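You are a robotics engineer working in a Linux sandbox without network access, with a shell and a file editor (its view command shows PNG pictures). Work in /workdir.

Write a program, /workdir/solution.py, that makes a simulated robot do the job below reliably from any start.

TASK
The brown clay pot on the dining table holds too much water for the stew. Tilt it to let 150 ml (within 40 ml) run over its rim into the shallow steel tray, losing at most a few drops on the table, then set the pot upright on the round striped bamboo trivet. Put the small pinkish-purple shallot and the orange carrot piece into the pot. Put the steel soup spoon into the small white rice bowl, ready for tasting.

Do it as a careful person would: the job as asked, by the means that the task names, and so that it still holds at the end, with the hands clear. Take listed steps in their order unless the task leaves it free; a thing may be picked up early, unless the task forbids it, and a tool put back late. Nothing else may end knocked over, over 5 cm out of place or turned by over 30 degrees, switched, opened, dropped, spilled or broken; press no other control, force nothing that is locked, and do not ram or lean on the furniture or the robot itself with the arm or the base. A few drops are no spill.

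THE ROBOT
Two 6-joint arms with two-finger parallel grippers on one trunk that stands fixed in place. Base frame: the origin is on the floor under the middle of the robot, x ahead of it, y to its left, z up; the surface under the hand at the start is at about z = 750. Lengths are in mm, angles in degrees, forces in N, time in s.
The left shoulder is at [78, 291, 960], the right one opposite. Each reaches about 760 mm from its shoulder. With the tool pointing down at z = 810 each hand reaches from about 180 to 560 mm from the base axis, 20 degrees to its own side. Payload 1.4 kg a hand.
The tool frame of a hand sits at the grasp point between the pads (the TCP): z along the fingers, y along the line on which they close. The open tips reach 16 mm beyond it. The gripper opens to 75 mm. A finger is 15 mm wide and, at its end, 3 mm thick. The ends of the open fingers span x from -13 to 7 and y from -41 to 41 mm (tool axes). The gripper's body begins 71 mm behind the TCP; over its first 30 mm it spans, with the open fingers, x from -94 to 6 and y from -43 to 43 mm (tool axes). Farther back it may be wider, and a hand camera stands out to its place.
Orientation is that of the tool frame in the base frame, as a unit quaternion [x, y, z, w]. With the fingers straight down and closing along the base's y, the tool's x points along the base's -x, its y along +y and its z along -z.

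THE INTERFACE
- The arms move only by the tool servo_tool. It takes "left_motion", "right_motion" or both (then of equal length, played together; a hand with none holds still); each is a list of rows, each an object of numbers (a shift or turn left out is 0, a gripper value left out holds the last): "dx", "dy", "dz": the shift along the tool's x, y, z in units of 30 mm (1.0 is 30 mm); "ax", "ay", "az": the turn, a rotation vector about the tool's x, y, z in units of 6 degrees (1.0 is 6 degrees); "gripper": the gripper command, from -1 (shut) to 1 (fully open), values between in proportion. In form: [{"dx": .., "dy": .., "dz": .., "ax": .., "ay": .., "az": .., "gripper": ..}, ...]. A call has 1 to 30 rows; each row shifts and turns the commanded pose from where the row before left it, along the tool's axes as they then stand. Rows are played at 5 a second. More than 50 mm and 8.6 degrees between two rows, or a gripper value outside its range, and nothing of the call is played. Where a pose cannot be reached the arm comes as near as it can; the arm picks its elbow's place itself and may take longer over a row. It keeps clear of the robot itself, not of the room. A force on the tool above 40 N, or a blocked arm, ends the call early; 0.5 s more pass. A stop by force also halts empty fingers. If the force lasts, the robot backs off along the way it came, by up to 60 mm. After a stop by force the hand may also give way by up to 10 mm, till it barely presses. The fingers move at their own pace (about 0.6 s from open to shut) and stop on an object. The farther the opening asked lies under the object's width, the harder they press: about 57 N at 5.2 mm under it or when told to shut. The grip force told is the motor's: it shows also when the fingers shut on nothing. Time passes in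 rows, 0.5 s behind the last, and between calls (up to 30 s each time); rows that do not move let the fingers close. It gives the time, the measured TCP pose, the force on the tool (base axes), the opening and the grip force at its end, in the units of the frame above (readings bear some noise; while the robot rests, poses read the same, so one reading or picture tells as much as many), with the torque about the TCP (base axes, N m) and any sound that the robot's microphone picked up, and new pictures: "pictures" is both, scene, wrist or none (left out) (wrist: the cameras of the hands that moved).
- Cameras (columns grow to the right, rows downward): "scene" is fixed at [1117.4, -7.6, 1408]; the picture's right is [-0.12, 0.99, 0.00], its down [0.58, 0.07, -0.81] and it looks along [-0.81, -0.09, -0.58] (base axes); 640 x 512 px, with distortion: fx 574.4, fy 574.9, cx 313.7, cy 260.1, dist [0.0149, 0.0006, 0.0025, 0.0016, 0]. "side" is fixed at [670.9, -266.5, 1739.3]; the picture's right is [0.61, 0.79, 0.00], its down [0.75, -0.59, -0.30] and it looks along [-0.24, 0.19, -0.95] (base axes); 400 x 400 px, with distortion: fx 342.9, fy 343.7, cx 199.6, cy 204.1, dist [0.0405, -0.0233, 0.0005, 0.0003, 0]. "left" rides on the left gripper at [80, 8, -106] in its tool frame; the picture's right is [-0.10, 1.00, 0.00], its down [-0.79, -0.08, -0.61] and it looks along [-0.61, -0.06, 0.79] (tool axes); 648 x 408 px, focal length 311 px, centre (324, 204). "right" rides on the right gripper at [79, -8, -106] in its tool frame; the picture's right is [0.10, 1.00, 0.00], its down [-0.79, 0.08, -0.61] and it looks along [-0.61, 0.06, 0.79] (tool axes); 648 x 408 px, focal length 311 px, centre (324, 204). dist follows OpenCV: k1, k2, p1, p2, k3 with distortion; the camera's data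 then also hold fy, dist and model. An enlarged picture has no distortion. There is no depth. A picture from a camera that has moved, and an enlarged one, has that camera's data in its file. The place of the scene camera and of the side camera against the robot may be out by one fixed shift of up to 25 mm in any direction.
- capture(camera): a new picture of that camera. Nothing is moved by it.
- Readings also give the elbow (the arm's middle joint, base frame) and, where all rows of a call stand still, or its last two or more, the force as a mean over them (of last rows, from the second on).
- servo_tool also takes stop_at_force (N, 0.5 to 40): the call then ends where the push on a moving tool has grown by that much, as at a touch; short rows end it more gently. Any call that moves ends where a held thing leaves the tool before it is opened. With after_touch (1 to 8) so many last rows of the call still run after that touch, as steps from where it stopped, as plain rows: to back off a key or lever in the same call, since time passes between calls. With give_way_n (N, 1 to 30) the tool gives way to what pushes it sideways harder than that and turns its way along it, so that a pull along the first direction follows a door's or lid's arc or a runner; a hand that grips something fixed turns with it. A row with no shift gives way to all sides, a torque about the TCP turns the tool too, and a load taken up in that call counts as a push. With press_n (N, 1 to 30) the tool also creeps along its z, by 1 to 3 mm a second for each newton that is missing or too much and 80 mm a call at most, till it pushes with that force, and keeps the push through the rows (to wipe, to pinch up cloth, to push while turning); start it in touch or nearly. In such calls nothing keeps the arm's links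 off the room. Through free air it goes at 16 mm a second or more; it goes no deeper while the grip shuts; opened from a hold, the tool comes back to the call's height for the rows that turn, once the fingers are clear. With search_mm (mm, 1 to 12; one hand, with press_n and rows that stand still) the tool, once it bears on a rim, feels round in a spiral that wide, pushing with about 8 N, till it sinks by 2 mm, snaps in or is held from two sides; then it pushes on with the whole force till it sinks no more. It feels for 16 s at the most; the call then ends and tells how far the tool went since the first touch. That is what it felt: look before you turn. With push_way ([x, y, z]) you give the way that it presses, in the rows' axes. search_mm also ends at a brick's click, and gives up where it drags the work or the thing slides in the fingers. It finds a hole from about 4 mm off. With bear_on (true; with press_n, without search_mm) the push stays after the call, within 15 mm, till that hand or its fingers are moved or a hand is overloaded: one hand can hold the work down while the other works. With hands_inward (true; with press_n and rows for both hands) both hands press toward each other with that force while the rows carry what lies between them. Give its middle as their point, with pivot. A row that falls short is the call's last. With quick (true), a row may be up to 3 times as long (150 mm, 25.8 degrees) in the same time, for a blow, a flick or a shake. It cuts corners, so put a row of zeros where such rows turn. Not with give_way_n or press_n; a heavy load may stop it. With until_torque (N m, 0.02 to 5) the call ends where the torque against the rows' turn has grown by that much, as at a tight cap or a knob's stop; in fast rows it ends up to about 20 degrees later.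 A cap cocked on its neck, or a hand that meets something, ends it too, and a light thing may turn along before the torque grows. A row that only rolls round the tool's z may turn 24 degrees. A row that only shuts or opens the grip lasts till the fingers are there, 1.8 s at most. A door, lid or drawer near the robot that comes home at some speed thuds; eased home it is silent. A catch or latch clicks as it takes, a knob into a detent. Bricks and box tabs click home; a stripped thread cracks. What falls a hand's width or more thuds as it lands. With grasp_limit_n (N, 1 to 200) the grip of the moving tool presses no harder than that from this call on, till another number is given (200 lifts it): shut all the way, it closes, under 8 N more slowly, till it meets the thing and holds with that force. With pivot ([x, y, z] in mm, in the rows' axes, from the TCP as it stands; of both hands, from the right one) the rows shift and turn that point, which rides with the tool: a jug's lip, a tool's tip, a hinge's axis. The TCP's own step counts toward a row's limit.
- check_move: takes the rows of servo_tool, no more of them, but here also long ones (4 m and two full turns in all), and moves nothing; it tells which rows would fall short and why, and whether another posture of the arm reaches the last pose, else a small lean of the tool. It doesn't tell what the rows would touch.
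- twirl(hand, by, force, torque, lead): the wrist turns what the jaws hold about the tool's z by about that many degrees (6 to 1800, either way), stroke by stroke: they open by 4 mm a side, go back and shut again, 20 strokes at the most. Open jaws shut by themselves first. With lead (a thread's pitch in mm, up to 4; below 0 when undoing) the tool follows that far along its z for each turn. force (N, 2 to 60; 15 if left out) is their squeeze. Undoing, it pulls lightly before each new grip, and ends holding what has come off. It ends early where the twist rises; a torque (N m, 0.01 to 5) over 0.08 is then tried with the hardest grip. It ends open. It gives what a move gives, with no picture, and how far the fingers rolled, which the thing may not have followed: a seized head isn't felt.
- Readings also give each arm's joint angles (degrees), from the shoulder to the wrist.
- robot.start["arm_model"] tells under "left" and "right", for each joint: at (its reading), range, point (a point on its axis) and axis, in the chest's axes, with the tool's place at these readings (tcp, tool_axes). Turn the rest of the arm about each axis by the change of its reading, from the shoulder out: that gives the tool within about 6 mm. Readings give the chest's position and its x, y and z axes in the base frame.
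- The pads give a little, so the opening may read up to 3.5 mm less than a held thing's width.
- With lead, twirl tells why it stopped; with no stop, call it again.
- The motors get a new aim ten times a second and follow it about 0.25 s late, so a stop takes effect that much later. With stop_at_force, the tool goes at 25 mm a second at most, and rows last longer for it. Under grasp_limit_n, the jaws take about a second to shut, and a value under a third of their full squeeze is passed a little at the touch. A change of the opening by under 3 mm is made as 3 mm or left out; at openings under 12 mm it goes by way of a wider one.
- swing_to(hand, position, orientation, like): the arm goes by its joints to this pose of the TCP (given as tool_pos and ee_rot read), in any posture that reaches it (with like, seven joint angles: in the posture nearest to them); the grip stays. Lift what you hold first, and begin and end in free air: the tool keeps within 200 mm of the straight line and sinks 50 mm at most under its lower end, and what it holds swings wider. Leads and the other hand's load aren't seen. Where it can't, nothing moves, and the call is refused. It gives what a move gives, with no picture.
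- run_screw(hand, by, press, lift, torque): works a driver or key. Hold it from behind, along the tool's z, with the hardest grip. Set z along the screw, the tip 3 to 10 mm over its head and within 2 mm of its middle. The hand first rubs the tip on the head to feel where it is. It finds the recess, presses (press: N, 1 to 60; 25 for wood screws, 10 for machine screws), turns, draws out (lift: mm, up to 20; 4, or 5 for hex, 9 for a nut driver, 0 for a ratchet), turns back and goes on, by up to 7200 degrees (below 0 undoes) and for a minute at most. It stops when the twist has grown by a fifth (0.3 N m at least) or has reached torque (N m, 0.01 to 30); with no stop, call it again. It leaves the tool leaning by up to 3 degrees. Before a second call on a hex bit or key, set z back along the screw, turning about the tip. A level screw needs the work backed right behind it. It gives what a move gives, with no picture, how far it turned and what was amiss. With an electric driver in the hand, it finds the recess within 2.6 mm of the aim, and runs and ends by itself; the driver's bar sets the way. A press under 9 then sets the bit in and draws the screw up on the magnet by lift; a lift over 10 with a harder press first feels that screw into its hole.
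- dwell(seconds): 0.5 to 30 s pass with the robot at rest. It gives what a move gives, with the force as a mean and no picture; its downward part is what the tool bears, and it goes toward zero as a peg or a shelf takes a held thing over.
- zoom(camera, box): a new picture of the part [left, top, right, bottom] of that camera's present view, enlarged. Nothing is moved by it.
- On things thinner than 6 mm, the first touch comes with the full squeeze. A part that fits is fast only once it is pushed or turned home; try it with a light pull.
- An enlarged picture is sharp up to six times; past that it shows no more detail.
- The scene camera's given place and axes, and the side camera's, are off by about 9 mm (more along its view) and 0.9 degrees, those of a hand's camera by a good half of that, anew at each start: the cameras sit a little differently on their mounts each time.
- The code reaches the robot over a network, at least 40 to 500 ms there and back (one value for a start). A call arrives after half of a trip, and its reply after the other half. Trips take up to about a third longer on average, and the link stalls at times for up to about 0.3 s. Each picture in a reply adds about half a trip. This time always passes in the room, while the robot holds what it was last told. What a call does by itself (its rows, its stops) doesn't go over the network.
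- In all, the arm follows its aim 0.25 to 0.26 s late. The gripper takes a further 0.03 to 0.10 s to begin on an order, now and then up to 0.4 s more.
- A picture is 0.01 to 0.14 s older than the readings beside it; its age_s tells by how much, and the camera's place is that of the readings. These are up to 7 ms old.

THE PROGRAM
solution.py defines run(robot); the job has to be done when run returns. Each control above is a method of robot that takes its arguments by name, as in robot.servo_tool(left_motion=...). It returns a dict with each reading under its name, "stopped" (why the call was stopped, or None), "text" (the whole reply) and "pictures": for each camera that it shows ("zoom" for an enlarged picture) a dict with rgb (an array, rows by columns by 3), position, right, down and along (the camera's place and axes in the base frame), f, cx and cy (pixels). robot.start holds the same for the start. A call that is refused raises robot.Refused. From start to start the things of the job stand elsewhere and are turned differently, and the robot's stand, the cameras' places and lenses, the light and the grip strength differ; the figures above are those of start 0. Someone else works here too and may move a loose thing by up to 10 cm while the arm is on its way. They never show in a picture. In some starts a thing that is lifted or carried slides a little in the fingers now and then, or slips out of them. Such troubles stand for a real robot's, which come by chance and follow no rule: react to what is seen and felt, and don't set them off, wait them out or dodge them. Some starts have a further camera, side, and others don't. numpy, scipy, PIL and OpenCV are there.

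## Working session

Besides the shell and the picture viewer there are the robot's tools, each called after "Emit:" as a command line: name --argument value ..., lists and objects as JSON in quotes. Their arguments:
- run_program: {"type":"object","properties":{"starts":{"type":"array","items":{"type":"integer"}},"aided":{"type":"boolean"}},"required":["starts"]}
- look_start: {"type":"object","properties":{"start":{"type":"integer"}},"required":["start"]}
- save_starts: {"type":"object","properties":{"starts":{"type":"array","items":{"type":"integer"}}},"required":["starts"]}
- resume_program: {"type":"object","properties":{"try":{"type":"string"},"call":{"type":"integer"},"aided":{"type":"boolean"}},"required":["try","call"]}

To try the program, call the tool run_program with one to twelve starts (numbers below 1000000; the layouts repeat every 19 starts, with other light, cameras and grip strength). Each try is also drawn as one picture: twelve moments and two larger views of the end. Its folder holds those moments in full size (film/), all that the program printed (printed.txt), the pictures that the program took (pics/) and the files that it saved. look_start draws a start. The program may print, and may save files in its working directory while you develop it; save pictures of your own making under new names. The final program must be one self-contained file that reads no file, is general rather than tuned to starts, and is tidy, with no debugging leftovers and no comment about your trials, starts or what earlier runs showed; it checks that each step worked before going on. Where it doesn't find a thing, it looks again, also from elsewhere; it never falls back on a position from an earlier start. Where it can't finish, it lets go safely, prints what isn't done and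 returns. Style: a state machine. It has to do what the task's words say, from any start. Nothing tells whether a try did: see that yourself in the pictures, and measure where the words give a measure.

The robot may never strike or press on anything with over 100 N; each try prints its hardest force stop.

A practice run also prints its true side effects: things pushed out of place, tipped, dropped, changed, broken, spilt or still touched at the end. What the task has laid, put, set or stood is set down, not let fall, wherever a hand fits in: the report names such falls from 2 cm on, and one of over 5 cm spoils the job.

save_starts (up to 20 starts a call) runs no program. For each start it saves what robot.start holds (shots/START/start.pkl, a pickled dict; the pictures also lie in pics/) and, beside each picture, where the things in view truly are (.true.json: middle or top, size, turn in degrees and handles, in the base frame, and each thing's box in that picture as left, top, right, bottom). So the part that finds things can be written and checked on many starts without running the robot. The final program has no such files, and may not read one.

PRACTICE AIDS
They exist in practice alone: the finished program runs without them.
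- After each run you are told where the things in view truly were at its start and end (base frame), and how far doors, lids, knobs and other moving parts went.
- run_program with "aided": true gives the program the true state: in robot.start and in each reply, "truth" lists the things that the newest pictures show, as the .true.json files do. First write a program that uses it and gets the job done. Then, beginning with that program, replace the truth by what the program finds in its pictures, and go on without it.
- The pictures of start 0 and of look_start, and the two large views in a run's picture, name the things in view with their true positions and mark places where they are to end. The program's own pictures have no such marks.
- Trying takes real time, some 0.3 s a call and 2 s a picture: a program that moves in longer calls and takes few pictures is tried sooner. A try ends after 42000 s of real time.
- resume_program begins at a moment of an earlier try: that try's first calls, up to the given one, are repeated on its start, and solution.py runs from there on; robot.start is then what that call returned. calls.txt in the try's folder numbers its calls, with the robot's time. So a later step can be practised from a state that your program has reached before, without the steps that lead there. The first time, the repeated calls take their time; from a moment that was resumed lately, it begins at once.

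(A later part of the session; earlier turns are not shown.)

View /workdir/runs/006_start0/film.png

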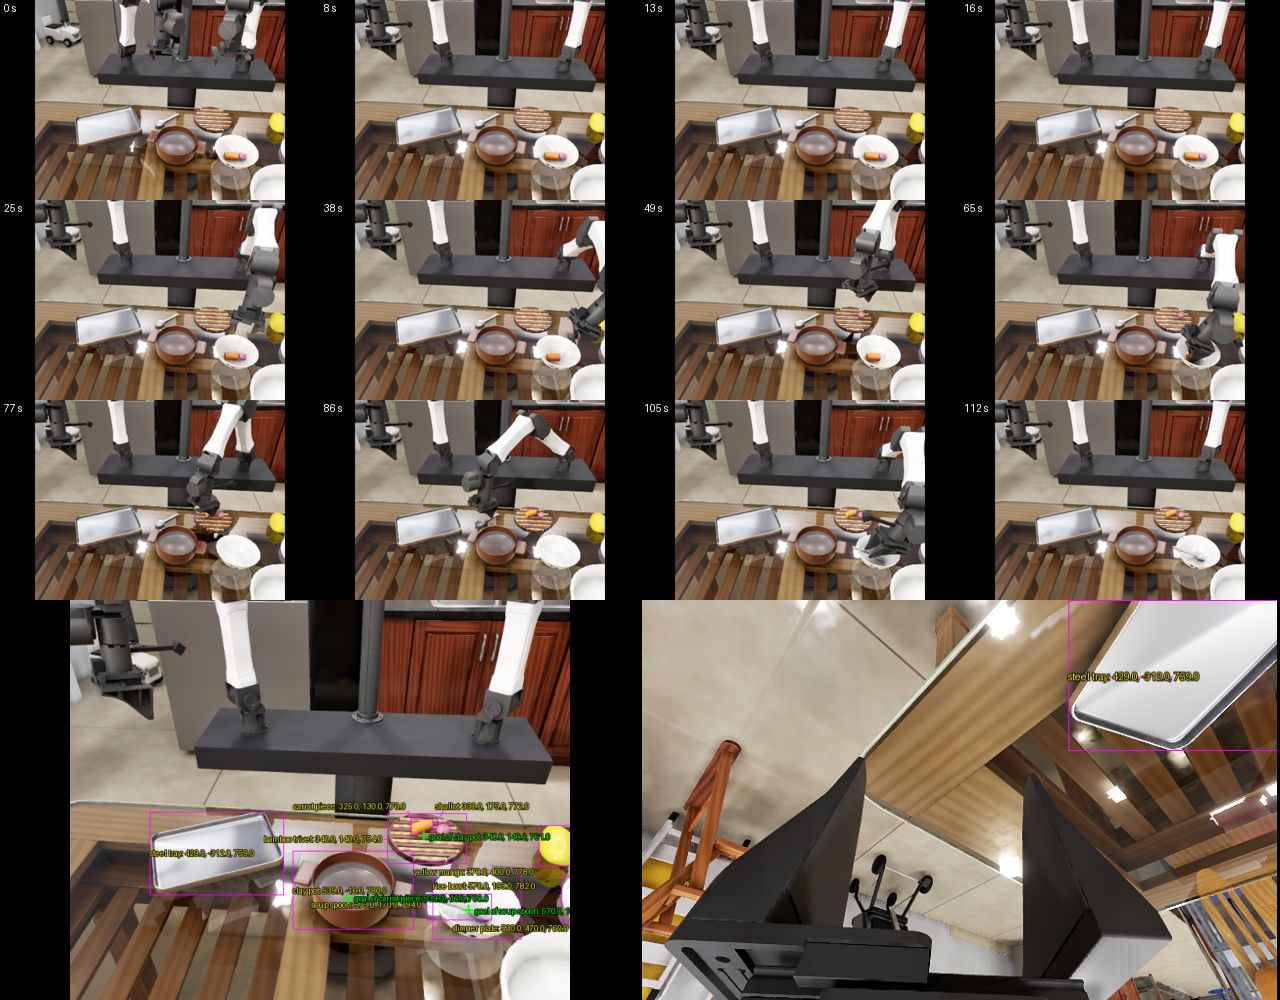

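```bash
cd /workdir/dev; ls; wc -l src/*; cat build.py devhead.py dry.py lib.py util.py
```

```text
build.py
core0.py
devhead.py
dry.py
exp1.py
exp2.py
exp3.py
geo.py
kin0.py
lib.py
looks.pkl
src
t1.py
t10.py
t11.py
t12.py
t13.py
t14.py
t15.py
t16.py
t17.py
t18.py
t19.py
t2.py
t20.py
t3.py
t4.py
t5.py
t6.py
t7.py
t8.py
t9.py
util.py
v.py
  115 src/10_geometry.py
   72 src/20_kinematics.py
  159 src/30_views.py
   44 src/33_hand.py
  173 src/35_things.py
   61 src/37_food.py
   80 src/39_water.py
  204 src/40_arm.py
  272 src/50_plans.py
  573 src/60_job.py
 1753 total
import sys,glob,re
parts=[open(f).read().strip('\n') for f in sorted(glob.glob('/workdir/dev/src/*.py'))]
s='\n\n\n'.join(parts)+'\n'
if sys.argv[1]=='final':
    s=''.join(l for l in s.splitlines(True) if '#DEV' not in l)
else:
    s+=open('/workdir/dev/devhead.py').read()
    for f in sys.argv[2:]: s+='\n'+open('/workdir/dev/'+f).read()
compile(s,'solution.py','exec'); open('/workdir/solution.py','w').write(s); print(len(s.splitlines()),'lines')


import pickle, time
np.set_printoptions(precision=1,suppress=True,linewidth=200)
LOG=[]; NOW=[0.0,0]; JOB=[None]
def note(*a):
    f=lambda x: f'{x:.2f}' if isinstance(x,(float,np.floating)) else ('['+' '.join(map(f,x))+']' if isinstance(x,(list,tuple)) else str(x))
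    line=f'{NOW[0]:.1f} #{NOW[1]} '+' '.join(map(f,a)); LOG.append(line)
    with open('log.txt','a') as o: o.write(line+'\n')
class Spy:
    def __init__(s,r): s.r=r; s.start=r.start; s.Refused=r.Refused
    def __getattr__(s,name):
        def call(**kw):
            o=getattr(s.r,name)(**kw); NOW[1]+=1; NOW[0]=o.get('time_s',NOW[0]); j=JOB[0]
            if o.get('stopped'): note('STOPPED',o['stopped'],o['text'][:300])
            if name=='servo_tool':
                sd='left' if 'left_motion' in kw else 'right'
                note('   .',sd,np.array(o[sd+'_tool_pos']),'F',np.array(o[sd+'_wrist_force']),'w',o[sd+'_width'],o[sd+'_grip_force'],[l for l in o['text'].split('\n') if l and not l.startswith(('left','right','chest','time'))] or '')
            for k,p in (o.get('pictures') or {}).items():
                cam=kw.get('camera',k)
                d=dict(p,tag=cam,truth=o.get('truth'),hand={a.side:a.hand for a in j.arms},eye={a.side:a.eye for a in j.arms},width={a.side:a.width for a in j.arms},
                       hold=j.hold,held=j.held and j.held.name,side=j.arm.side,things={k_.name:v for k_,v in j.things.items()},correction={c.name:c.correction for c in j.cameras},t=NOW[0])
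                d['rgb']=cv2.imencode('.png',p['rgb'])[1]
                pickle.dump(d,open(f'p{NOW[1]:03d}_{"z" if k=="zoom" else ""}{cam}.pkl','wb'))
                if o.get('truth'): note('      truth',[(t['name'][:9],t['centre'],t['yaw'],t.get('tilt')) for t in o['truth'] if t['name'] in WATCH])
            return o
        return call
WATCH=()
def run(robot):
    job=Job(Spy(robot)); JOB[0]=job
    setup(job,robot)
    job.run()
def setup(job,robot): pass
WATCH=('shallot','carrot piece','soup spoon')
def setup(job,robot):
    # the food is laid back into the bowl's neighbourhood-free spot, so that the water stays at rest
    job.todo=job.todo[2:]
    def drop():
        food=job.held; spot=np.r_[job.things[TRIVET][:2,3],TABLE+TRIVET_HEIGHT+food.width/2+3]+[0,25 if food is SHALLOT else -25,0]
        g,_=downward(spot,YAWS,(0,8,15),(-3,0,8)); m=reach_merit(job.arm,g)+merit(clearance(g,HAND_BODY,job.things),20)-0.002*job.arm.effort(g)
        goal=g[m.argmax()]; job.arm.travel(backed(goal)); job.arm.view(); job.descend(goal); job.check_grip(); job.let_go(food_opening(food)); job.arm.view()
        return job.finish_step()
    drop.__name__='drop'; job.drop_food=drop
import glob as _g
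from util import *
np.set_printoptions(precision=2,suppress=True,linewidth=170)
for _f in sorted(_g.glob('/workdir/dev/src/*.py')): exec(compile(open(_f).read(),_f,'exec'))
def dots(img,view,X,col=(0,255,0),s=1,r=1):
    for u in view.pixel(X).reshape(-1,2):
        if np.isfinite(u).all() and abs(u).max()<5000: cv2.circle(img,tuple(np.round((u+0.5)*s-0.5).astype(int).tolist()),r,col,-1)
    return img
def tr(p,n):
    for t in p.get('truth') or []:
        if t['name']==n: return t
KINDS={'clay pot':POT,'rice bowl':BOWL,'bamboo trivet':TRIVET,'steel tray':TRAY,'soup spoon':SPOON}
def true_pose(t,kind): return shift(t['centre'][:2]+[TABLE+kind.height])@spin('z',t['yaw'])
def in_view(v,kind,P):
    u=v.pixel(carry(P,kind.outline.points)); H,W=v.lab.shape[:2]
    return np.mean((u[:,0]>0)&(u[:,0]<W)&(u[:,1]>0)&(u[:,1]<H))
def hand_view(picture, read, hand, mount, width):
    """A hand camera's picture, placed by the hand's true pose, with the fingers blanked."""
    view = View(picture)
    view.frame = hand @ mount @ inverse(read) @ view.frame
    for body in (*on_both_fingers(FINGER_HULL, width), PALM_HULL):
        view.hide(carry(hand, body))
    return view

def note(*a): pass
def view_of(p,blank=True):
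    v=View(p); c=p['tag']
    if c in SIGN:
        H=p['hand'][c]; v.frame=H@p['eye'][c]
        if blank:
            for body in (*on_both_fingers(FINGER_HULL,p['width'][c]),PALM_HULL): v.hide(carry(H,body))
    else: v.frame=p['correction'][c]@v.frame
    return v
def small(p,w=420): return cv2.resize(p['rgb'],(w,int(w*p['rgb'].shape[0]/p['rgb'].shape[1])),interpolation=cv2.INTER_AREA)
import pickle, json, numpy as np, cv2, glob, os
def load(s): return pickle.load(open(f'/workdir/shots/{s}/start.pkl','rb'))
def truth(s):
    T={}
    for f in glob.glob(f'/workdir/shots/{s}/pics/*.true.json'):
        for t in json.load(open(f))['things']: T[t['name']]=t
    return T
def montage(ims, cols, path, scale=1.0, labels=None):
    ims=[np.ascontiguousarray(i) for i in ims]
    if scale!=1: ims=[cv2.resize(i,None,fx=scale,fy=scale,interpolation=cv2.INTER_AREA if scale<1 else cv2.INTER_CUBIC) for i in ims]
    h=max(i.shape[0] for i in ims); w=max(i.shape[1] for i in ims)
    rows=(len(ims)+cols-1)//cols
    M=np.zeros((rows*h,cols*w,3),np.uint8)
    for k,i in enumerate(ims):
        if i.ndim==2: i=np.dstack([i]*3)
        r,c=divmod(k,cols); M[r*h:r*h+i.shape[0],c*w:c*w+i.shape[1]]=i
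        if labels is not None:
            cv2.putText(M,str(labels[k]),(c*w+4,r*h+16),cv2.FONT_HERSHEY_SIMPLEX,0.55,(0,0,0),3)
            cv2.putText(M,str(labels[k]),(c*w+4,r*h+16),cv2.FONT_HERSHEY_SIMPLEX,0.55,(0,255,0),1)
    cv2.imwrite(path,M[:,:,::-1])
def recs(run,pat='*'):
    return [dict(pickle.load(open(f,'rb')),file=os.path.basename(f)) for f in sorted(glob.glob(f'/workdir/runs/{run}*/p[0-9]*{pat}*.pkl'))]
def pics(pat):
    P=[dict(pickle.load(open(f,'rb')),file=f[14:-4]) for f in sorted(glob.glob(f'/workdir/runs/{pat}.pkl'))]
    for p in P:
        if p['rgb'].ndim<3: p['rgb']=cv2.imdecode(p['rgb'],1)
    return P
```

```bash
cd /workdir/dev; cat src/10_geometry.py src/20_kinematics.py src/30_views.py src/33_hand.py
```

```text
import itertools
from collections import Counter
from dataclasses import dataclass
from typing import Callable

import cv2
import numpy as np
from scipy import ndimage, optimize
from scipy.spatial.transform import Rotation

# ----------------------------------------------------------------------------
# Geometry. Poses are 4 x 4 matrices; lengths are in mm and angles in degrees.
# ----------------------------------------------------------------------------

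UP = np.array([0.0, 0.0, 1.0])


def unit(v):
    v = np.asarray(v, float)
    return v / np.maximum(np.linalg.norm(v, axis=-1, keepdims=True), 1e-9)


def wrap(angle, period=360):
    return (angle + period / 2) % period - period / 2


def heading(v):
    return np.degrees(np.arctan2(v[..., 1], v[..., 0]))


def ring(angle, radius=1.0, z=0.0):
    a = np.radians(angle)
    return np.stack(np.broadcast_arrays(radius * np.cos(a), radius * np.sin(a), z), -1)


def turn(vector):
    """The pose that turns by a rotation vector (or by each of several)."""
    vector = np.asarray(vector, float)
    out = np.zeros(vector.shape[:-1] + (4, 4))
    matrices = Rotation.from_rotvec(vector.reshape(-1, 3), degrees=True).as_matrix()
    out[..., :3, :3] = matrices.reshape(vector.shape[:-1] + (3, 3))
    out[..., 3, 3] = 1
    return out


def spin(axis, angle):
    return turn(np.multiply.outer(angle, np.eye(3)["xyz".index(axis)]))


def shift(vector):
    vector = np.asarray(vector, float)
    out = np.tile(np.eye(4), vector.shape[:-1] + (1, 1))
    out[..., :3, 3] = vector
    return out


def place(pose):
    return pose[..., :3, 3]


def attitude(pose):
    return shift(-place(pose)) @ pose


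def turn_of(pose):
    return Rotation.from_matrix(pose[:3, :3]).as_rotvec(degrees=True)


def inverse(pose):
    return np.linalg.inv(pose)


def carry(pose, points):
    return np.asarray(points, float) @ pose[:3, :3].T + pose[:3, 3]


def swing(a, b):
    """The shortest turn that takes direction a to direction b."""
    a, b = unit(a), unit(b)
    axis = np.cross(a, b)
    return turn(unit(axis) * np.degrees(np.arctan2(np.linalg.norm(axis), a @ b)))


def tilt_of(pose):
    return np.degrees(np.arccos(np.clip(pose[..., 2, 2], -1, 1)))


def yaw_of(pose):
    return heading(upright(pose)[:3, 0])


def upright(pose):
    return shift(place(pose)) @ swing(pose[:3, 2], UP) @ attitude(pose)


def raised(pose, height):
    return shift([0, 0, height]) @ pose


def blend(a, b, share):
    """Poses on the straight way from a to b."""
    share = np.asarray(share, float)[..., None]
    rotation = turn(share * turn_of(inverse(a) @ b))
    return shift(place(a) + share * (place(b) - place(a))) @ attitude(a) @ rotation


def apart(a, b):
    return np.linalg.norm(place(a) - place(b)), np.linalg.norm(turn_of(inverse(a) @ b))


def eased(count):
    u = np.arange(1, count + 1) / count
    return u * u * (3 - 2 * u)




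# ----------------------------------------------------------------------------
# The arms' build.
# ----------------------------------------------------------------------------

SIGN = {"left": -1, "right": 1}
UPPER_ARM, FOREARM, FOREARM_BEND, WRIST_LINK = 264.0, 252.25, 13.76, 74.0
WRIST_TO_TCP = np.array([44.0, 0.0, 166.3])
JOINT_LOW = np.array([-100.0, -20.0, 24.0, -80.0, 12.0, -116.0])
JOINT_HIGH = np.array([120.0, 100.0, 150.0, 82.0, 168.0, 116.0])
STIFFNESS = np.array([80.0, 80.0, 80.0, 10.0, 10.0, 10.0]) * 1000    # N mm a radian


def shoulder(side):
    return np.array([60.0, -300.0 * SIGN[side], 960.0])


def chain(side, joints):
    """The frames of the six joints and of the tool. Joints may be stacked."""
    q, s = np.moveaxis(np.asarray(joints, float), -1, 0), SIGN[side]
    links = [shift(shoulder(side)) @ spin("z", s * q[0]),
             shift([20, 0, 0]) @ spin("y", q[1]),
             shift([0, 0, UPPER_ARM]) @ spin("y", q[2] - FOREARM_BEND),
             shift([0, 0, FOREARM]) @ spin("y", q[3] + FOREARM_BEND),
             shift([0, 0, WRIST_LINK]) @ spin("x", s * (q[4] - 90)),
             spin("z", s * q[5]),
             shift(WRIST_TO_TCP)]
    return list(itertools.accumulate(links, np.matmul))


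def tool_at(side, joints):
    return chain(side, joints)[-1]


def joints_for(side, pose):
    """The joint angles for a tool pose, or for each of several."""
    s, axes = SIGN[side], pose[..., :3, :3]
    wrist = place(pose) - axes @ WRIST_TO_TCP - shoulder(side)
    azimuth = heading(wrist)
    local = spin("z", -azimuth)[..., :3, :3] @ axes
    pitch = np.arctan2(local[..., 0, 2], local[..., 2, 2]) % (2 * np.pi)
    sway = -np.arcsin(local[..., 1, 2].clip(-1, 1))
    roll = np.arctan2(local[..., 1, 0], local[..., 1, 1])
    out = np.hypot(wrist[..., 0], wrist[..., 1]) - 20 - WRIST_LINK * np.sin(pitch)
    up = wrist[..., 2] - WRIST_LINK * np.cos(pitch)
    cosine = (out ** 2 + up ** 2 - UPPER_ARM ** 2 - FOREARM ** 2) / (2 * UPPER_ARM * FOREARM)
    bend = np.arccos(cosine.clip(-1, 1)) - np.maximum(cosine - 1, 0) * 5
    lift = np.arctan2(out, up) - np.arctan2(FOREARM * np.sin(bend), UPPER_ARM + FOREARM * np.cos(bend))
    lift, elbow = np.degrees(lift), np.degrees(bend) + FOREARM_BEND
    return np.stack([s * azimuth, lift, elbow, np.degrees(pitch) - lift - elbow,
                     90 + s * np.degrees(sway), s * np.degrees(roll)], -1)


def leeway(side, pose):
    """How many degrees the most strained joint is from its limit."""
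    joints = joints_for(side, pose)
    return np.minimum(joints - JOINT_LOW, JOINT_HIGH - joints).min(-1)


def sag(side, joints, weight, point):
    """The degrees by which each joint gives under a weight at a point of the tool frame."""
    frames, s = chain(side, joints), SIGN[side]
    centre = place(frames[-1] @ shift(point))
    torques = [sign * (frame[..., :3, k] * np.cross(UP, centre - place(frame))).sum(-1)
               for frame, k, sign in zip(frames, (2, 1, 1, 1, 0, 2), (s, 1, 1, 1, s, s))]
    return np.degrees(np.stack(torques, -1) * np.asarray(weight)[..., None] / STIFFNESS)


def pointing_down(yaw, lean=0.0, sway=0.0):
    """A tool attitude: the camera looks toward yaw, and the fingers lean that way."""
    return spin("z", yaw) @ spin("y", 180.0 - np.asarray(lean)) @ spin("x", sway)
# ----------------------------------------------------------------------------
# Pictures, and fitting known outlines to them.
# ----------------------------------------------------------------------------


class View:
    """A picture in Lab colours with its camera. Hidden pixels hold NaN."""

    def __init__(self, picture):
        axes = np.column_stack([picture[k] for k in ("right", "down", "along")])
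        self.frame = shift(picture["position"])
        self.frame[:3, :3] = Rotation.from_matrix(axes).as_matrix()
        self.focal = np.array([picture["f"], picture.get("fy", picture["f"])])
        self.centre = np.array([picture["cx"], picture["cy"]]) - 0.5
        self.distortion = picture.get("dist", np.zeros(5))
        rgb = cv2.GaussianBlur(picture["rgb"].astype(np.float32) / 255, (0, 0), 0.6)
        self.lab = cv2.cvtColor(rgb, cv2.COLOR_RGB2LAB)

    def pixel(self, points):
        local = carry(inverse(self.frame), points)
        depth = np.where(local[..., 2] > 10, local[..., 2], np.nan)
        x, y = local[..., 0] / depth, local[..., 1] / depth
        k1, k2, p1, p2, _ = self.distortion
        r2 = x * x + y * y
        gain = np.where(r2 < 4, 1 + k1 * r2 + k2 * r2 * r2, np.nan)
        bent = np.stack([x * gain + 2 * p1 * x * y + p2 * (r2 + 2 * x * x),
                         y * gain + 2 * p2 * x * y + p1 * (r2 + 2 * y * y)], -1)
        return bent * self.focal + self.centre

    def ray(self, pixel):
        flat = (np.asarray(pixel, float) - self.centre) / self.focal
        return unit(np.insert(flat, 2, 1.0, axis=-1)) @ self.frame[:3, :3].T

    def on_level(self, pixel, z):
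        ray, eye = self.ray(pixel), place(self.frame)
        return eye + ray * (z - eye[2]) / ray[..., 2:]

    def hide(self, points):
        """Blanks what lies behind a convex body with these corners."""
        corners = self.pixel(points)
        corners = np.rint(corners[np.isfinite(corners).all(-1)]).astype(np.int32)
        if len(corners) > 2:
            cv2.fillConvexPoly(self.lab, cv2.convexHull(corners), (np.nan,) * 3)

    def colours(self, points):
        """The colours at a grid (rows by columns) of points in the room."""
        grid = np.nan_to_num(self.pixel(points), nan=-9).clip(-9, 9999).astype(np.float32)
        return cv2.remap(self.lab, grid, None, cv2.INTER_LINEAR, borderValue=(np.nan,) * 3)


def ramp(value, low, high):
    """0 up to low, 1 from high on (or the reverse), and 0 for NaN."""
    return np.nan_to_num(np.clip((value - low) / (high - low), 0, 1))


def hue_of(lab):
    return np.degrees(np.arctan2(lab[..., 2], lab[..., 1]))


def chroma_of(lab):
    return np.hypot(lab[..., 1], lab[..., 2])


def saturation_of(lab):
    return chroma_of(lab) / (lab[..., 0] + 16)


def slid(profiles, steps):
    """Each profile's value that many samples farther along."""
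    index = np.clip(np.arange(profiles.shape[1]) + int(round(steps)), 0, profiles.shape[1] - 1)
    return profiles[:, index]


def contrast(a, b, half=8.0):
    size = np.nan_to_num(np.linalg.norm(a - b, axis=-1))
    return size / (size + half)


def consensus(evidence, offsets, slopes, spread, slack, draws=1500):
    """The x for which the offsets slopes @ x collect the most evidence.

    Each row of evidence is a search line across an outline. x has a normal
    prior with the given spread. Returns x and the evidence met on each line.
    """
    lines, step = np.arange(len(evidence)), offsets[1] - offsets[0]
    width = 2 * int(slack / step) + 1
    crest = ndimage.maximum_filter1d(evidence, max(width, 3), axis=1)
    tolerant = ndimage.uniform_filter1d(crest, width, axis=1)
    line, column = np.nonzero((evidence == crest) & (evidence > 0.05))
    if len(line) < 8:
        return np.zeros(len(spread)), np.zeros(len(lines))
    prior = np.diag((slack / np.asarray(spread, float)) ** 2)

    def met(x):
        index = np.rint((x @ slopes.T - offsets[0]) / step).astype(int)
        inside = (index >= 0) & (index < len(offsets))
        return tolerant[lines, index.clip(0, len(offsets) - 1)] * inside

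    def worth(x):
        return met(x).mean(-1) * np.exp(-0.01 * ((x / spread) ** 2).sum(-1))

    strength = evidence[line, column]
    odds = strength.astype(float) ** 3
    drawn = np.random.default_rng(0).choice(len(line), (draws, len(spread)), p=odds / odds.sum())
    a, b = slopes[line[drawn]], offsets[column[drawn]]
    across = a.transpose(0, 2, 1)
    x = np.linalg.solve(across @ a + prior, across @ b[..., None])[..., 0]
    x = np.vstack([x[np.argsort(-worth(x))[:12]], np.zeros(len(spread))])

    padded = np.pad(evidence, ((0, 0), (1, 1)), mode="edge")
    before, after = padded[line, column], padded[line, column + 2]
    finer = 0.5 * (after - before) / np.maximum(2 * strength - before - after, 1e-6)
    a, b = slopes[line], offsets[column] + step * finer
    for softness in (2.0, 1.5, 1.0, 1.0, 1.0):
        weight = strength * np.exp(-0.5 * ((x @ a.T - b) / (softness * slack)) ** 2)
        across = a.T * weight[:, None, :]
        x = np.linalg.solve(across @ a + prior / 4, across @ b[:, None])[..., 0]
    best = x[np.argmax(worth(x))]
    return best, met(best)


class Outline:
    """Points with outward normals in a thing's frame, and how its edge looks."""

    def __init__(self, points, normals, evidence, along=None, far_wall=None):
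        self.points, self.normals, self.evidence, self.far_wall = points, normals, evidence, far_wall
        self.along = np.cross(UP, normals) if along is None else along

    def search(self, view, pose, offsets):
        """The evidence across each point, how a small motion moves it, and whether it is in view."""
        points, normals = carry(pose, self.points), carry(attitude(pose), self.normals)
        along = carry(attitude(pose), self.along)
        lines = points[:, None] + offsets[:, None] * normals[:, None]
        profiles = np.mean([view.colours(lines + d * along[:, None]) for d in (-0.8, 0, 0.8)], 0)
        sight = unit(np.cross(points - place(view.frame), along))
        gain = (sight * normals).sum(-1, keepdims=True)
        sight = sight / np.where(np.abs(gain) > 0.1, gain, np.inf)
        slopes = np.hstack([sight, np.radians(np.cross(points - place(pose), sight))])
        evidence = self.evidence(profiles, offsets[1] - offsets[0])
        if self.far_wall is not None:
            eye = place(view.frame) - points
            beyond = -(eye * normals).sum(-1) > 0.3 * (eye @ pose[:3, 2])
            evidence[beyond] *= self.far_wall(profiles[beyond], offsets[1] - offsets[0])
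        return evidence, slopes, np.isfinite(profiles[:, len(offsets) // 2, 0])

    def fit(self, views, pose, spread, reach, least=0.7):
        """Refines a pose; spread is its doubt (x, y, z, then turns about them).

        Returns the pose and the share of the outline in view that the pictures
        confirm, where at least the share given is taken to be in view.
        """
        spread = np.maximum(np.asarray(spread, float), 1e-3)
        for span, slack in ((reach, 0.5 + reach / 12), (5.0, 0.7), (2.0, 0.4)):
            offsets = np.arange(-span - 4, span + 4, min(slack / 2, 0.5))
            evidence, slopes, seen = zip(*(self.search(view, pose, offsets) for view in views))
            x, met = consensus(np.vstack(evidence), offsets, np.vstack(slopes), spread, slack)
            pose = shift(place(pose) + x[:3]) @ turn(x[3:]) @ attitude(pose)
        confirmed = (met.reshape(len(views), -1).max(0) > 0.3).mean()
        return pose, confirmed / max(np.any(seen, 0).mean(), least)


# ----------------------------------------------------------------------------
# The hand's own shape, in the tool frame. A finger's y counts from its pad.
# ----------------------------------------------------------------------------

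FINGER_TIP = 16.0
FINGER_FRONT = np.array([[5.5, 2.9, 15.0], [5.5, 7.8, -12.6], [5.5, 24.2, -51.7]])
FINGER_BACK = np.array([[-7.0, 0.0, 14.5], [-47.6, 2.4, -30.3]])
FINGER_END = np.array([[4.5, 0.8, 15.7], [4.5, 2.2, 15.7]])
FINGER_HULL = np.array([[6, -0.5, 17], [6, 4, 17], [-8, -0.5, 16], [-8, 4, 16], [6, -0.5, -66], [6, 26, -50],
                        [6, 26, -66], [-49, 0, -29], [-75, 0, -66], [-75, 26, -66]])
PALM_HULL = np.array(list(itertools.product((-94, 8), (-52, 52), (-60, -80))))


def on_both_fingers(points, width):
    outer = np.asarray(points, float) + [0, width / 2, 0]
    return outer, outer * [1, -1, 1]


def finger_edge(profiles, step):
    inside, outside = slid(profiles, -0.5 / step), slid(profiles, 0.5 / step)
    body = slid(profiles, -1.2 / step)
    dark = ramp(chroma_of(body), 12, 6) * ramp(body[..., 0], 50, 35)
    return contrast(inside, outside) * dark * ramp(outside[..., 0] - inside[..., 0], -8, 0)


def finger_outline(width):
    points, normals, along = [], [], []
    for (a, b), outward, count in ((FINGER_FRONT[:2], (0, 1, 0), 10), (FINGER_FRONT[1:], (0, 1, 0), 14),
                                   (FINGER_BACK, (0, -1, 0), 16), (FINGER_END, (0.6, 0, 0.8), 4)):
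        way = np.tile(unit(b - a), (count, 1))
        points += on_both_fingers(a + np.linspace(0.1, 0.9, count)[:, None] * (b - a), width)
        normals += on_both_fingers(unit(outward - way * (way[0] @ outward)), 0)
        along += on_both_fingers(way, 0)
    return Outline(np.vstack(points), np.vstack(normals), finger_edge, np.vstack(along))


def mount_error(picture, hand, width):
    """How the camera sits off its given place, from where it sees the open fingers."""
    view = View(picture)
    view.frame = inverse(hand) @ view.frame
    fingers, support = finger_outline(width).fit([view], np.eye(4), [4, 4, 4, 0.4, 0.4, 0.4], 10)
    return inverse(fingers) if support > 0.6 else np.eye(4)
```

```bash
cd /workdir/dev; cat src/35_things.py src/37_food.py src/39_water.py
```

```text
# ----------------------------------------------------------------------------
# What the things look like. The frame of each is at the middle of its top.
# ----------------------------------------------------------------------------

TABLE = 750.0
POT_RIM, POT_WALL, POT_HEIGHT = 73.2, 2.7, 60.0
BOWL_RIM, BOWL_HEIGHT = 72.0, 63.0
TRIVET_RIM, TRIVET_HEIGHT = 83.0, 8.0
TRAY_HALF, TRAY_CORNER, TRAY_HEIGHT = np.array([130.0, 90.0, 0.0]), 16.0, 18.0


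def clay(lab):
    return ramp(lab[..., 1], 5, 11) * ramp(hue_of(lab), 64, 54) * ramp(hue_of(lab), 5, 20)


def neutral(lab):
    return ramp(chroma_of(lab), 17, 10)


def white(lab):
    return neutral(lab) * ramp(lab[..., 0], 45, 62)


def steel(lab):
    return neutral(lab) * ramp(lab[..., 0], 25, 45)


def maroon(lab):
    return ramp(lab[..., 1], 5, 11) * ramp(hue_of(lab), 52, 40) * ramp(lab[..., 0], 62, 50)


def straw(lab):
    return ramp(lab[..., 2], 12, 22) * ramp(lab[..., 0], 45, 58) * ramp(hue_of(lab), 62, 72)


def widened(plan, size):
    return cv2.dilate(plan.astype(np.float32), np.ones((size, size), np.uint8))


def step_across(profiles, step):
    return contrast(slid(profiles, -0.55 / step), slid(profiles, 0.55 / step))


def pot_edge(profiles, step):
    """The rim is a narrow band of clay with an edge on both sides."""
    middle = step_across(np.dstack([profiles, 30 * saturation_of(profiles)]), step)
    inner, outer = slid(middle, -POT_WALL / 2 / step), slid(middle, POT_WALL / 2 / step)
    band = 0.3 * (inner + outer) + 0.8 * np.sqrt(inner * outer) - 0.4 * middle
    return ramp(profiles[..., 1], 2, 7) * ramp(hue_of(profiles), 68, 55) * band.clip(0)


def pot_wall(profiles, step):
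    """Where one looks into the pot, its deep red wall lies right inside the rim."""
    return 0.2 + 0.8 * ramp(saturation_of(slid(profiles, -3.2 / step)), 0.25, 0.5)


def bounded(tint, inset):
    """The edge of a patch of one tint, judged by the colours near it."""
    def evidence(profiles, step):
        inside, outside = tint(slid(profiles, -inset / step)), tint(slid(profiles, inset / step))
        return step_across(profiles, step) * inside * (1 - 0.5 * outside)
    return evidence


def circle(radius, evidence, far_wall=None):
    angles = np.arange(0, 360, 3.0)
    return Outline(ring(angles, radius), ring(angles), evidence, far_wall=far_wall)


def tray_outline():
    points, normals = [], []
    core = TRAY_HALF - [TRAY_CORNER, TRAY_CORNER, 0]
    corners = [core * [x, y, 0] for x, y in ((1, 1), (-1, 1), (-1, -1), (1, -1))]
    for k, corner in enumerate(corners):
        arc = 90.0 * k + np.array([15, 45, 75])
        side = np.linspace(corner, corners[(k + 1) % 4], 28 if k % 2 == 0 else 20)
        normals += [ring(arc), np.tile(ring(90.0 * k + 90), (len(side), 1))]
        points += [np.tile(corner, (3, 1)), side]
    normals = np.vstack(normals)
    return Outline(np.vstack(points) + TRAY_CORNER * normals, normals, bounded(steel, 1.0))


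def spoon_outline():
    """The scoop lies at +x, and the handle slopes from it down to the table."""
    arc = np.linspace(-155, 155, 24)
    points = [ring(arc) * [23.7, 17.8, 0] + [44.3, 0, 0], [[-67.6, y, -5.5] for y in (-3, 0, 3)]]
    normals = [unit(ring(arc) / [23.7, 17.8, 1]), np.tile([-1.0, 0, 0], (3, 1))]
    for side in (-1, 1):
        points.append(np.linspace([-64, 5.3 * side, -5.5], [16, 5.3 * side, -1.0], 14))
        normals.append(np.tile([0, side, 0], (14, 1)))
    return Outline(np.vstack(points), np.vstack(normals), bounded(neutral, 1.2))


def patch(xs, ys):
    return np.array([[x, y, 0.0] for x in xs for y in ys])


@dataclass(frozen=True, eq=False)
class Kind:
    name: str
    height: float           # of its top over the table
    radius: float           # of the circle that holds it
    outline: Outline
    tint: Callable          # how well each place of a plan view has its colour
    tinted: np.ndarray      # points that show that colour
    period: float = 0.0     # the turn after which it looks the same; 0 if round
    grain: float = 3.0      # mm a pixel in the plan view


AROUND = np.arange(0, 360, 15.0)
POT = Kind("pot", POT_HEIGHT, 112, circle(POT_RIM, pot_edge, pot_wall),
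           lambda plan: widened(clay(plan), 3), ring(AROUND, POT_RIM))
BOWL = Kind("rice bowl", BOWL_HEIGHT, 73, circle(BOWL_RIM, bounded(white, 1.5)),
            white, ring(AROUND, 58))
TRIVET = Kind("trivet", TRIVET_HEIGHT - 2, 84, circle(TRIVET_RIM, bounded(maroon, 1.5)),
              lambda plan: widened(maroon(plan), 7) * widened(straw(plan), 9),
              np.vstack([ring(AROUND, 62), ring(AROUND[::3], 30)]))
TRAY = Kind("tray", TRAY_HEIGHT, 152, tray_outline(), steel,
            patch(np.linspace(-100, 100, 6), np.linspace(-60, 60, 4)), 180)
SPOON = Kind("spoon", 10.0, 70, spoon_outline(), lambda plan: widened(neutral(plan), 2),
             np.vstack([patch(np.linspace(-58, 14, 9), [0]), patch((32, 44, 56), (-8, 0, 8))]),
             360, 2.0)


def edge_plans(plan, bins=12):
    """For each of some directions, how clearly an edge faces that way near each place."""
    seen = np.isfinite(plan[..., 0])
    lab = np.nan_to_num(plan) * np.float32([1, 1.5, 1.5])
    slope = (cv2.Scharr(lab, -1, 1, 0) + 1j * cv2.Scharr(lab, -1, 0, 1)) / 32
    doubled = (slope ** 2).sum(-1) * ndimage.binary_erosion(seen, np.ones((3, 3)))
    size = np.sqrt(np.abs(doubled))
    facing = [np.cos(np.angle(doubled) - 2 * np.pi * k / bins).clip(0) ** 3 for k in range(bins)]
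    return [cv2.blur(widened(f * size / (size + 4), 3), (3, 3)) for f in facing], seen


def likely_poses(view, kind, middle, half, count=3):
    """Where a thing's outline and colour best match a plan view at the height of middle."""
    margin = int(kind.radius / kind.grain) + 2
    xs, ys = (middle[k] + kind.grain * np.arange(-int(half[k] / kind.grain) - margin,
                                                 int(half[k] / kind.grain) + margin + 1) for k in (0, 1))
    plan = view.colours(np.stack(np.broadcast_arrays(xs, ys[:, None], middle[2]), -1))
    edges, seen = edge_plans(plan)
    edges = [np.where(seen, e, np.float32(0.15)) for e in edges]
    tint = np.where(seen, kind.tint(plan), 0.4).astype(np.float32)

    def mean_over(plans, points):
        cells = margin + np.rint(points[:, :2] / kind.grain).astype(int)
        rows, columns = len(ys) - 2 * margin, len(xs) - 2 * margin
        return sum(p[y:y + rows, x:x + columns] for p, (x, y) in zip(plans, cells)) / len(cells)

    yaws, scores = np.arange(0, kind.period or 1, 5.0), []
    for yaw in yaws:
        turned = spin("z", yaw)
        bins = np.rint(heading(carry(turned, kind.outline.normals[::2])) / 180 * len(edges)).astype(int)
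        scores.append(mean_over([edges[b % len(edges)] for b in bins], carry(turned, kind.outline.points[::2]))
                      * mean_over(itertools.repeat(tint), carry(turned, kind.tinted)))
    best, which = np.max(scores, 0), np.argmax(scores, 0)
    peaks = np.argwhere(best == widened(best, 2 * int(15 / kind.grain) + 1))
    peaks = peaks[np.argsort(-best[tuple(peaks.T)])[:count]]
    return [(shift([xs[x + margin], ys[y + margin], middle[2]]) @ spin("z", yaws[which[y, x]]),
             best[y, x]) for y, x in peaks]


def best_match(view, kind, middle, half, spread, reach, count=3):
    """The likeliest pose of a thing in a picture, and the support for it."""
    best = None, 0.0, 0.0
    for rough, score in likely_poses(view, kind, middle, half, count):
        if score > max(best[1] * best[2], 0.1):
            pose, support = kind.outline.fit([view], rough, spread, reach)
            best = max(best, (pose, support, score), key=lambda match: match[1] * match[2])
    return best
HANDLE_NEAR, HANDLE_FAR, HANDLE_HALF, HANDLE_DROP = 77.0, 107.0, 28.0, 10.0


def handle_turn(view, pot):
    """By how much the pot's frame must turn for x to point at a handle, and how clear that is."""
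    turns = np.arange(0, 360, 3.0)

    def colours(xs, ys):
        points = np.einsum("tij,pj->tpi", spin("z", turns)[:, :3, :3], patch(xs, ys))
        return view.colours(carry(raised(pot, -HANDLE_DROP), points))

    out, across = np.linspace(HANDLE_NEAR + 10, HANDLE_FAR - 5, 4), np.linspace(-20, 20, 6)
    top = colours(out, across)
    tint = (ramp(top[..., 1], 3, 9) * ramp(hue_of(top), 60, 48)).mean(1)
    end = contrast(colours([HANDLE_FAR - 5], across), colours([HANDLE_FAR + 5], across)).mean(1)
    sides = [contrast(colours(out, [s * (HANDLE_HALF - 5)]), colours(out, [s * (HANDLE_HALF + 6)])).mean(1)
             for s in (-1, 1)]
    score = (tint * np.cbrt(end * sides[0] * sides[1])).reshape(2, -1).mean(0)
    best = turns[np.argmax(score)]
    return best, score.max() - score[np.abs(wrap(turns[:len(score)] - best, 180)) > 35].max()


def orange(lab):
    return (chroma_of(lab) > 41) & (np.abs(hue_of(lab) - 64) < 20) & (lab[..., 0] > 28)


def pink(lab):
    return (lab[..., 1] > 14) & (np.abs(hue_of(lab) + 2) < 22)


@dataclass(frozen=True, eq=False)
class Food:
    name: str
    length: float
    width: float
    tint: Callable

    def sightings(self, view, floor):
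        """Poses (x along its length) at which it seems to lie on a floor of that height."""
        mask = cv2.morphologyEx(self.tint(view.lab).astype(np.uint8), cv2.MORPH_OPEN, np.ones((3, 3)))
        count, labels, stats, _ = cv2.connectedComponentsWithStats(mask)
        found = []
        for label in np.nonzero(stats[1:, cv2.CC_STAT_AREA] > 25)[0] + 1:
            spots = cv2.findNonZero((labels == label).astype(np.uint8))
            filled = cv2.fillConvexPoly(np.zeros_like(mask), cv2.convexHull(spots), 1)
            rays = view.ray(cv2.findNonZero(filled)[:, 0])
            weight = (rays @ view.frame[:3, 2]) ** 3
            ray = unit(weight @ rays)
            distance = (floor + self.width / 2 - view.frame[2, 3]) / min(ray[2], -0.2)
            spread, axes = np.linalg.eigh(np.cov(rays.T, aweights=weight))
            width, length = 3.7 * distance * np.sqrt(spread[1:])
            axis = axes[:, 2] - ray * axes[2, 2] / min(ray[2], -0.2)
            solid = len(spots) / len(rays)
            if solid > 0.7 and 0.55 < width / self.width < 1.35 and 0.55 < length / self.length < 1.4:
                misfit = abs(width / self.width - 1) + abs(length / self.length - 1) + 1 - solid
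                found.append((shift(place(view.frame) + distance * ray) @ spin("z", heading(axis)), misfit))
        return [pose for pose, _ in sorted(found, key=lambda item: item[1])]


SHALLOT = Food("shallot", 30.0, 27.5, pink)
CARROT = Food("carrot piece", 47.0, 25.0, orange)
# ----------------------------------------------------------------------------
# The water, in the pot's frame.
# ----------------------------------------------------------------------------

POT_INSIDE, POT_FLOOR, POT_CORNER = 71.3, -56.0, 9.0
POT_OUTSIDE, POT_FOOT = 74.5, 10.0


def pot_columns(size=3.0):
    """The inside of the pot as upright columns: the foot of each, and the ml in 1 mm of one."""
    grid = patch(*[np.arange(-72 + size / 2, 72, size)] * 2)
    out = np.hypot(grid[:, 0], grid[:, 1])
    into_corner = np.clip(out - POT_INSIDE + POT_CORNER, 0, POT_CORNER)
    grid[:, 2] = POT_FLOOR + POT_CORNER - np.sqrt(POT_CORNER ** 2 - into_corner ** 2)
    feet = grid[out < POT_INSIDE]
    return feet, np.pi * POT_INSIDE ** 2 / len(feet) / 1000


COLUMNS, COLUMN_ML = pot_columns()


def depths(level, up):
    """The depth in each column under a surface that meets the pot's axis at that level."""
    return np.maximum(level - COLUMNS[:, :2] @ up[:2] / up[2] - COLUMNS[:, 2], 0)


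def volume_under(level, up=UP):
    return depths(level, up).sum() * COLUMN_ML


def level_for(volume, up=UP):
    return optimize.brentq(lambda level: volume_under(level, up) - volume, -200, 200, xtol=0.01)


def water_middle(volume, up):
    depth = depths(level_for(volume, up), up)
    return depth @ (COLUMNS + np.outer(depth / 2, UP)) / depth.sum()


def brim_volume(tilt):
    """The ml that stand up to the lip at a tilt."""
    slope = np.tan(np.radians(tilt))
    return volume_under(-POT_INSIDE * slope, np.array([-slope, 0, 1]))


def brim_tilt(volume):
    return optimize.brentq(lambda tilt: brim_volume(tilt) - volume, -45, 89)


def waterline(view, pot):
    """Points where the deep red of the far wall turns grey under water."""
    eye = carry(inverse(pot), place(view.frame))
    around, heights = np.arange(0, 360, 2.0), np.arange(-1.0, POT_FLOOR + 3, -0.25)
    facing = unit(eye * [1, 1, 0] - ring(around, POT_INSIDE))
    around = around[(facing * ring(around)).sum(-1) < -0.35]
    wall = view.colours(carry(pot, ring(around[:, None], POT_INSIDE, heights)))
    rich = saturation_of(wall)
    above = slid(ndimage.minimum_filter1d(np.nan_to_num(rich, nan=0), 5, axis=1), -6)
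    below = slid(ndimage.maximum_filter1d(np.nan_to_num(rich, nan=1), 9, axis=1), 8)
    evidence = ramp(above - below, 0.04, 0.3) * ramp(below, 0.42, 0.28)
    points = []
    for angle, colours, row in zip(around, wall, evidence):
        peak = int(np.argmax(ndimage.uniform_filter1d(row, 5)))
        first = max(peak - 8, 0)
        change = np.linalg.norm(np.diff(colours[first:peak + 9], axis=0), axis=-1) ** 4
        if row[peak] > 0.3 and change.sum() > 0:
            edge = first + 0.5 + np.average(np.arange(len(change)), weights=change)
            points.append(ring(angle, POT_INSIDE, heights[0] - 0.25 * edge))
    return np.reshape(points, (-1, 3))


def water_seen(view, pot):
    """The ml in the pot by the waterline in a picture; None if it is unclear."""
    points, up = waterline(view, pot), pot[2, :3]
    levels = points @ up / up[2]
    if len(levels) < 15:
        return None
    middle = levels[np.argmax((np.abs(levels - levels[:, None]) < 1.5).sum(1))]
    agreeing = levels[np.abs(levels - middle) < 2.5]
    return volume_under(np.median(agreeing), up) if len(agreeing) > max(12, len(levels) / 2) else None
```

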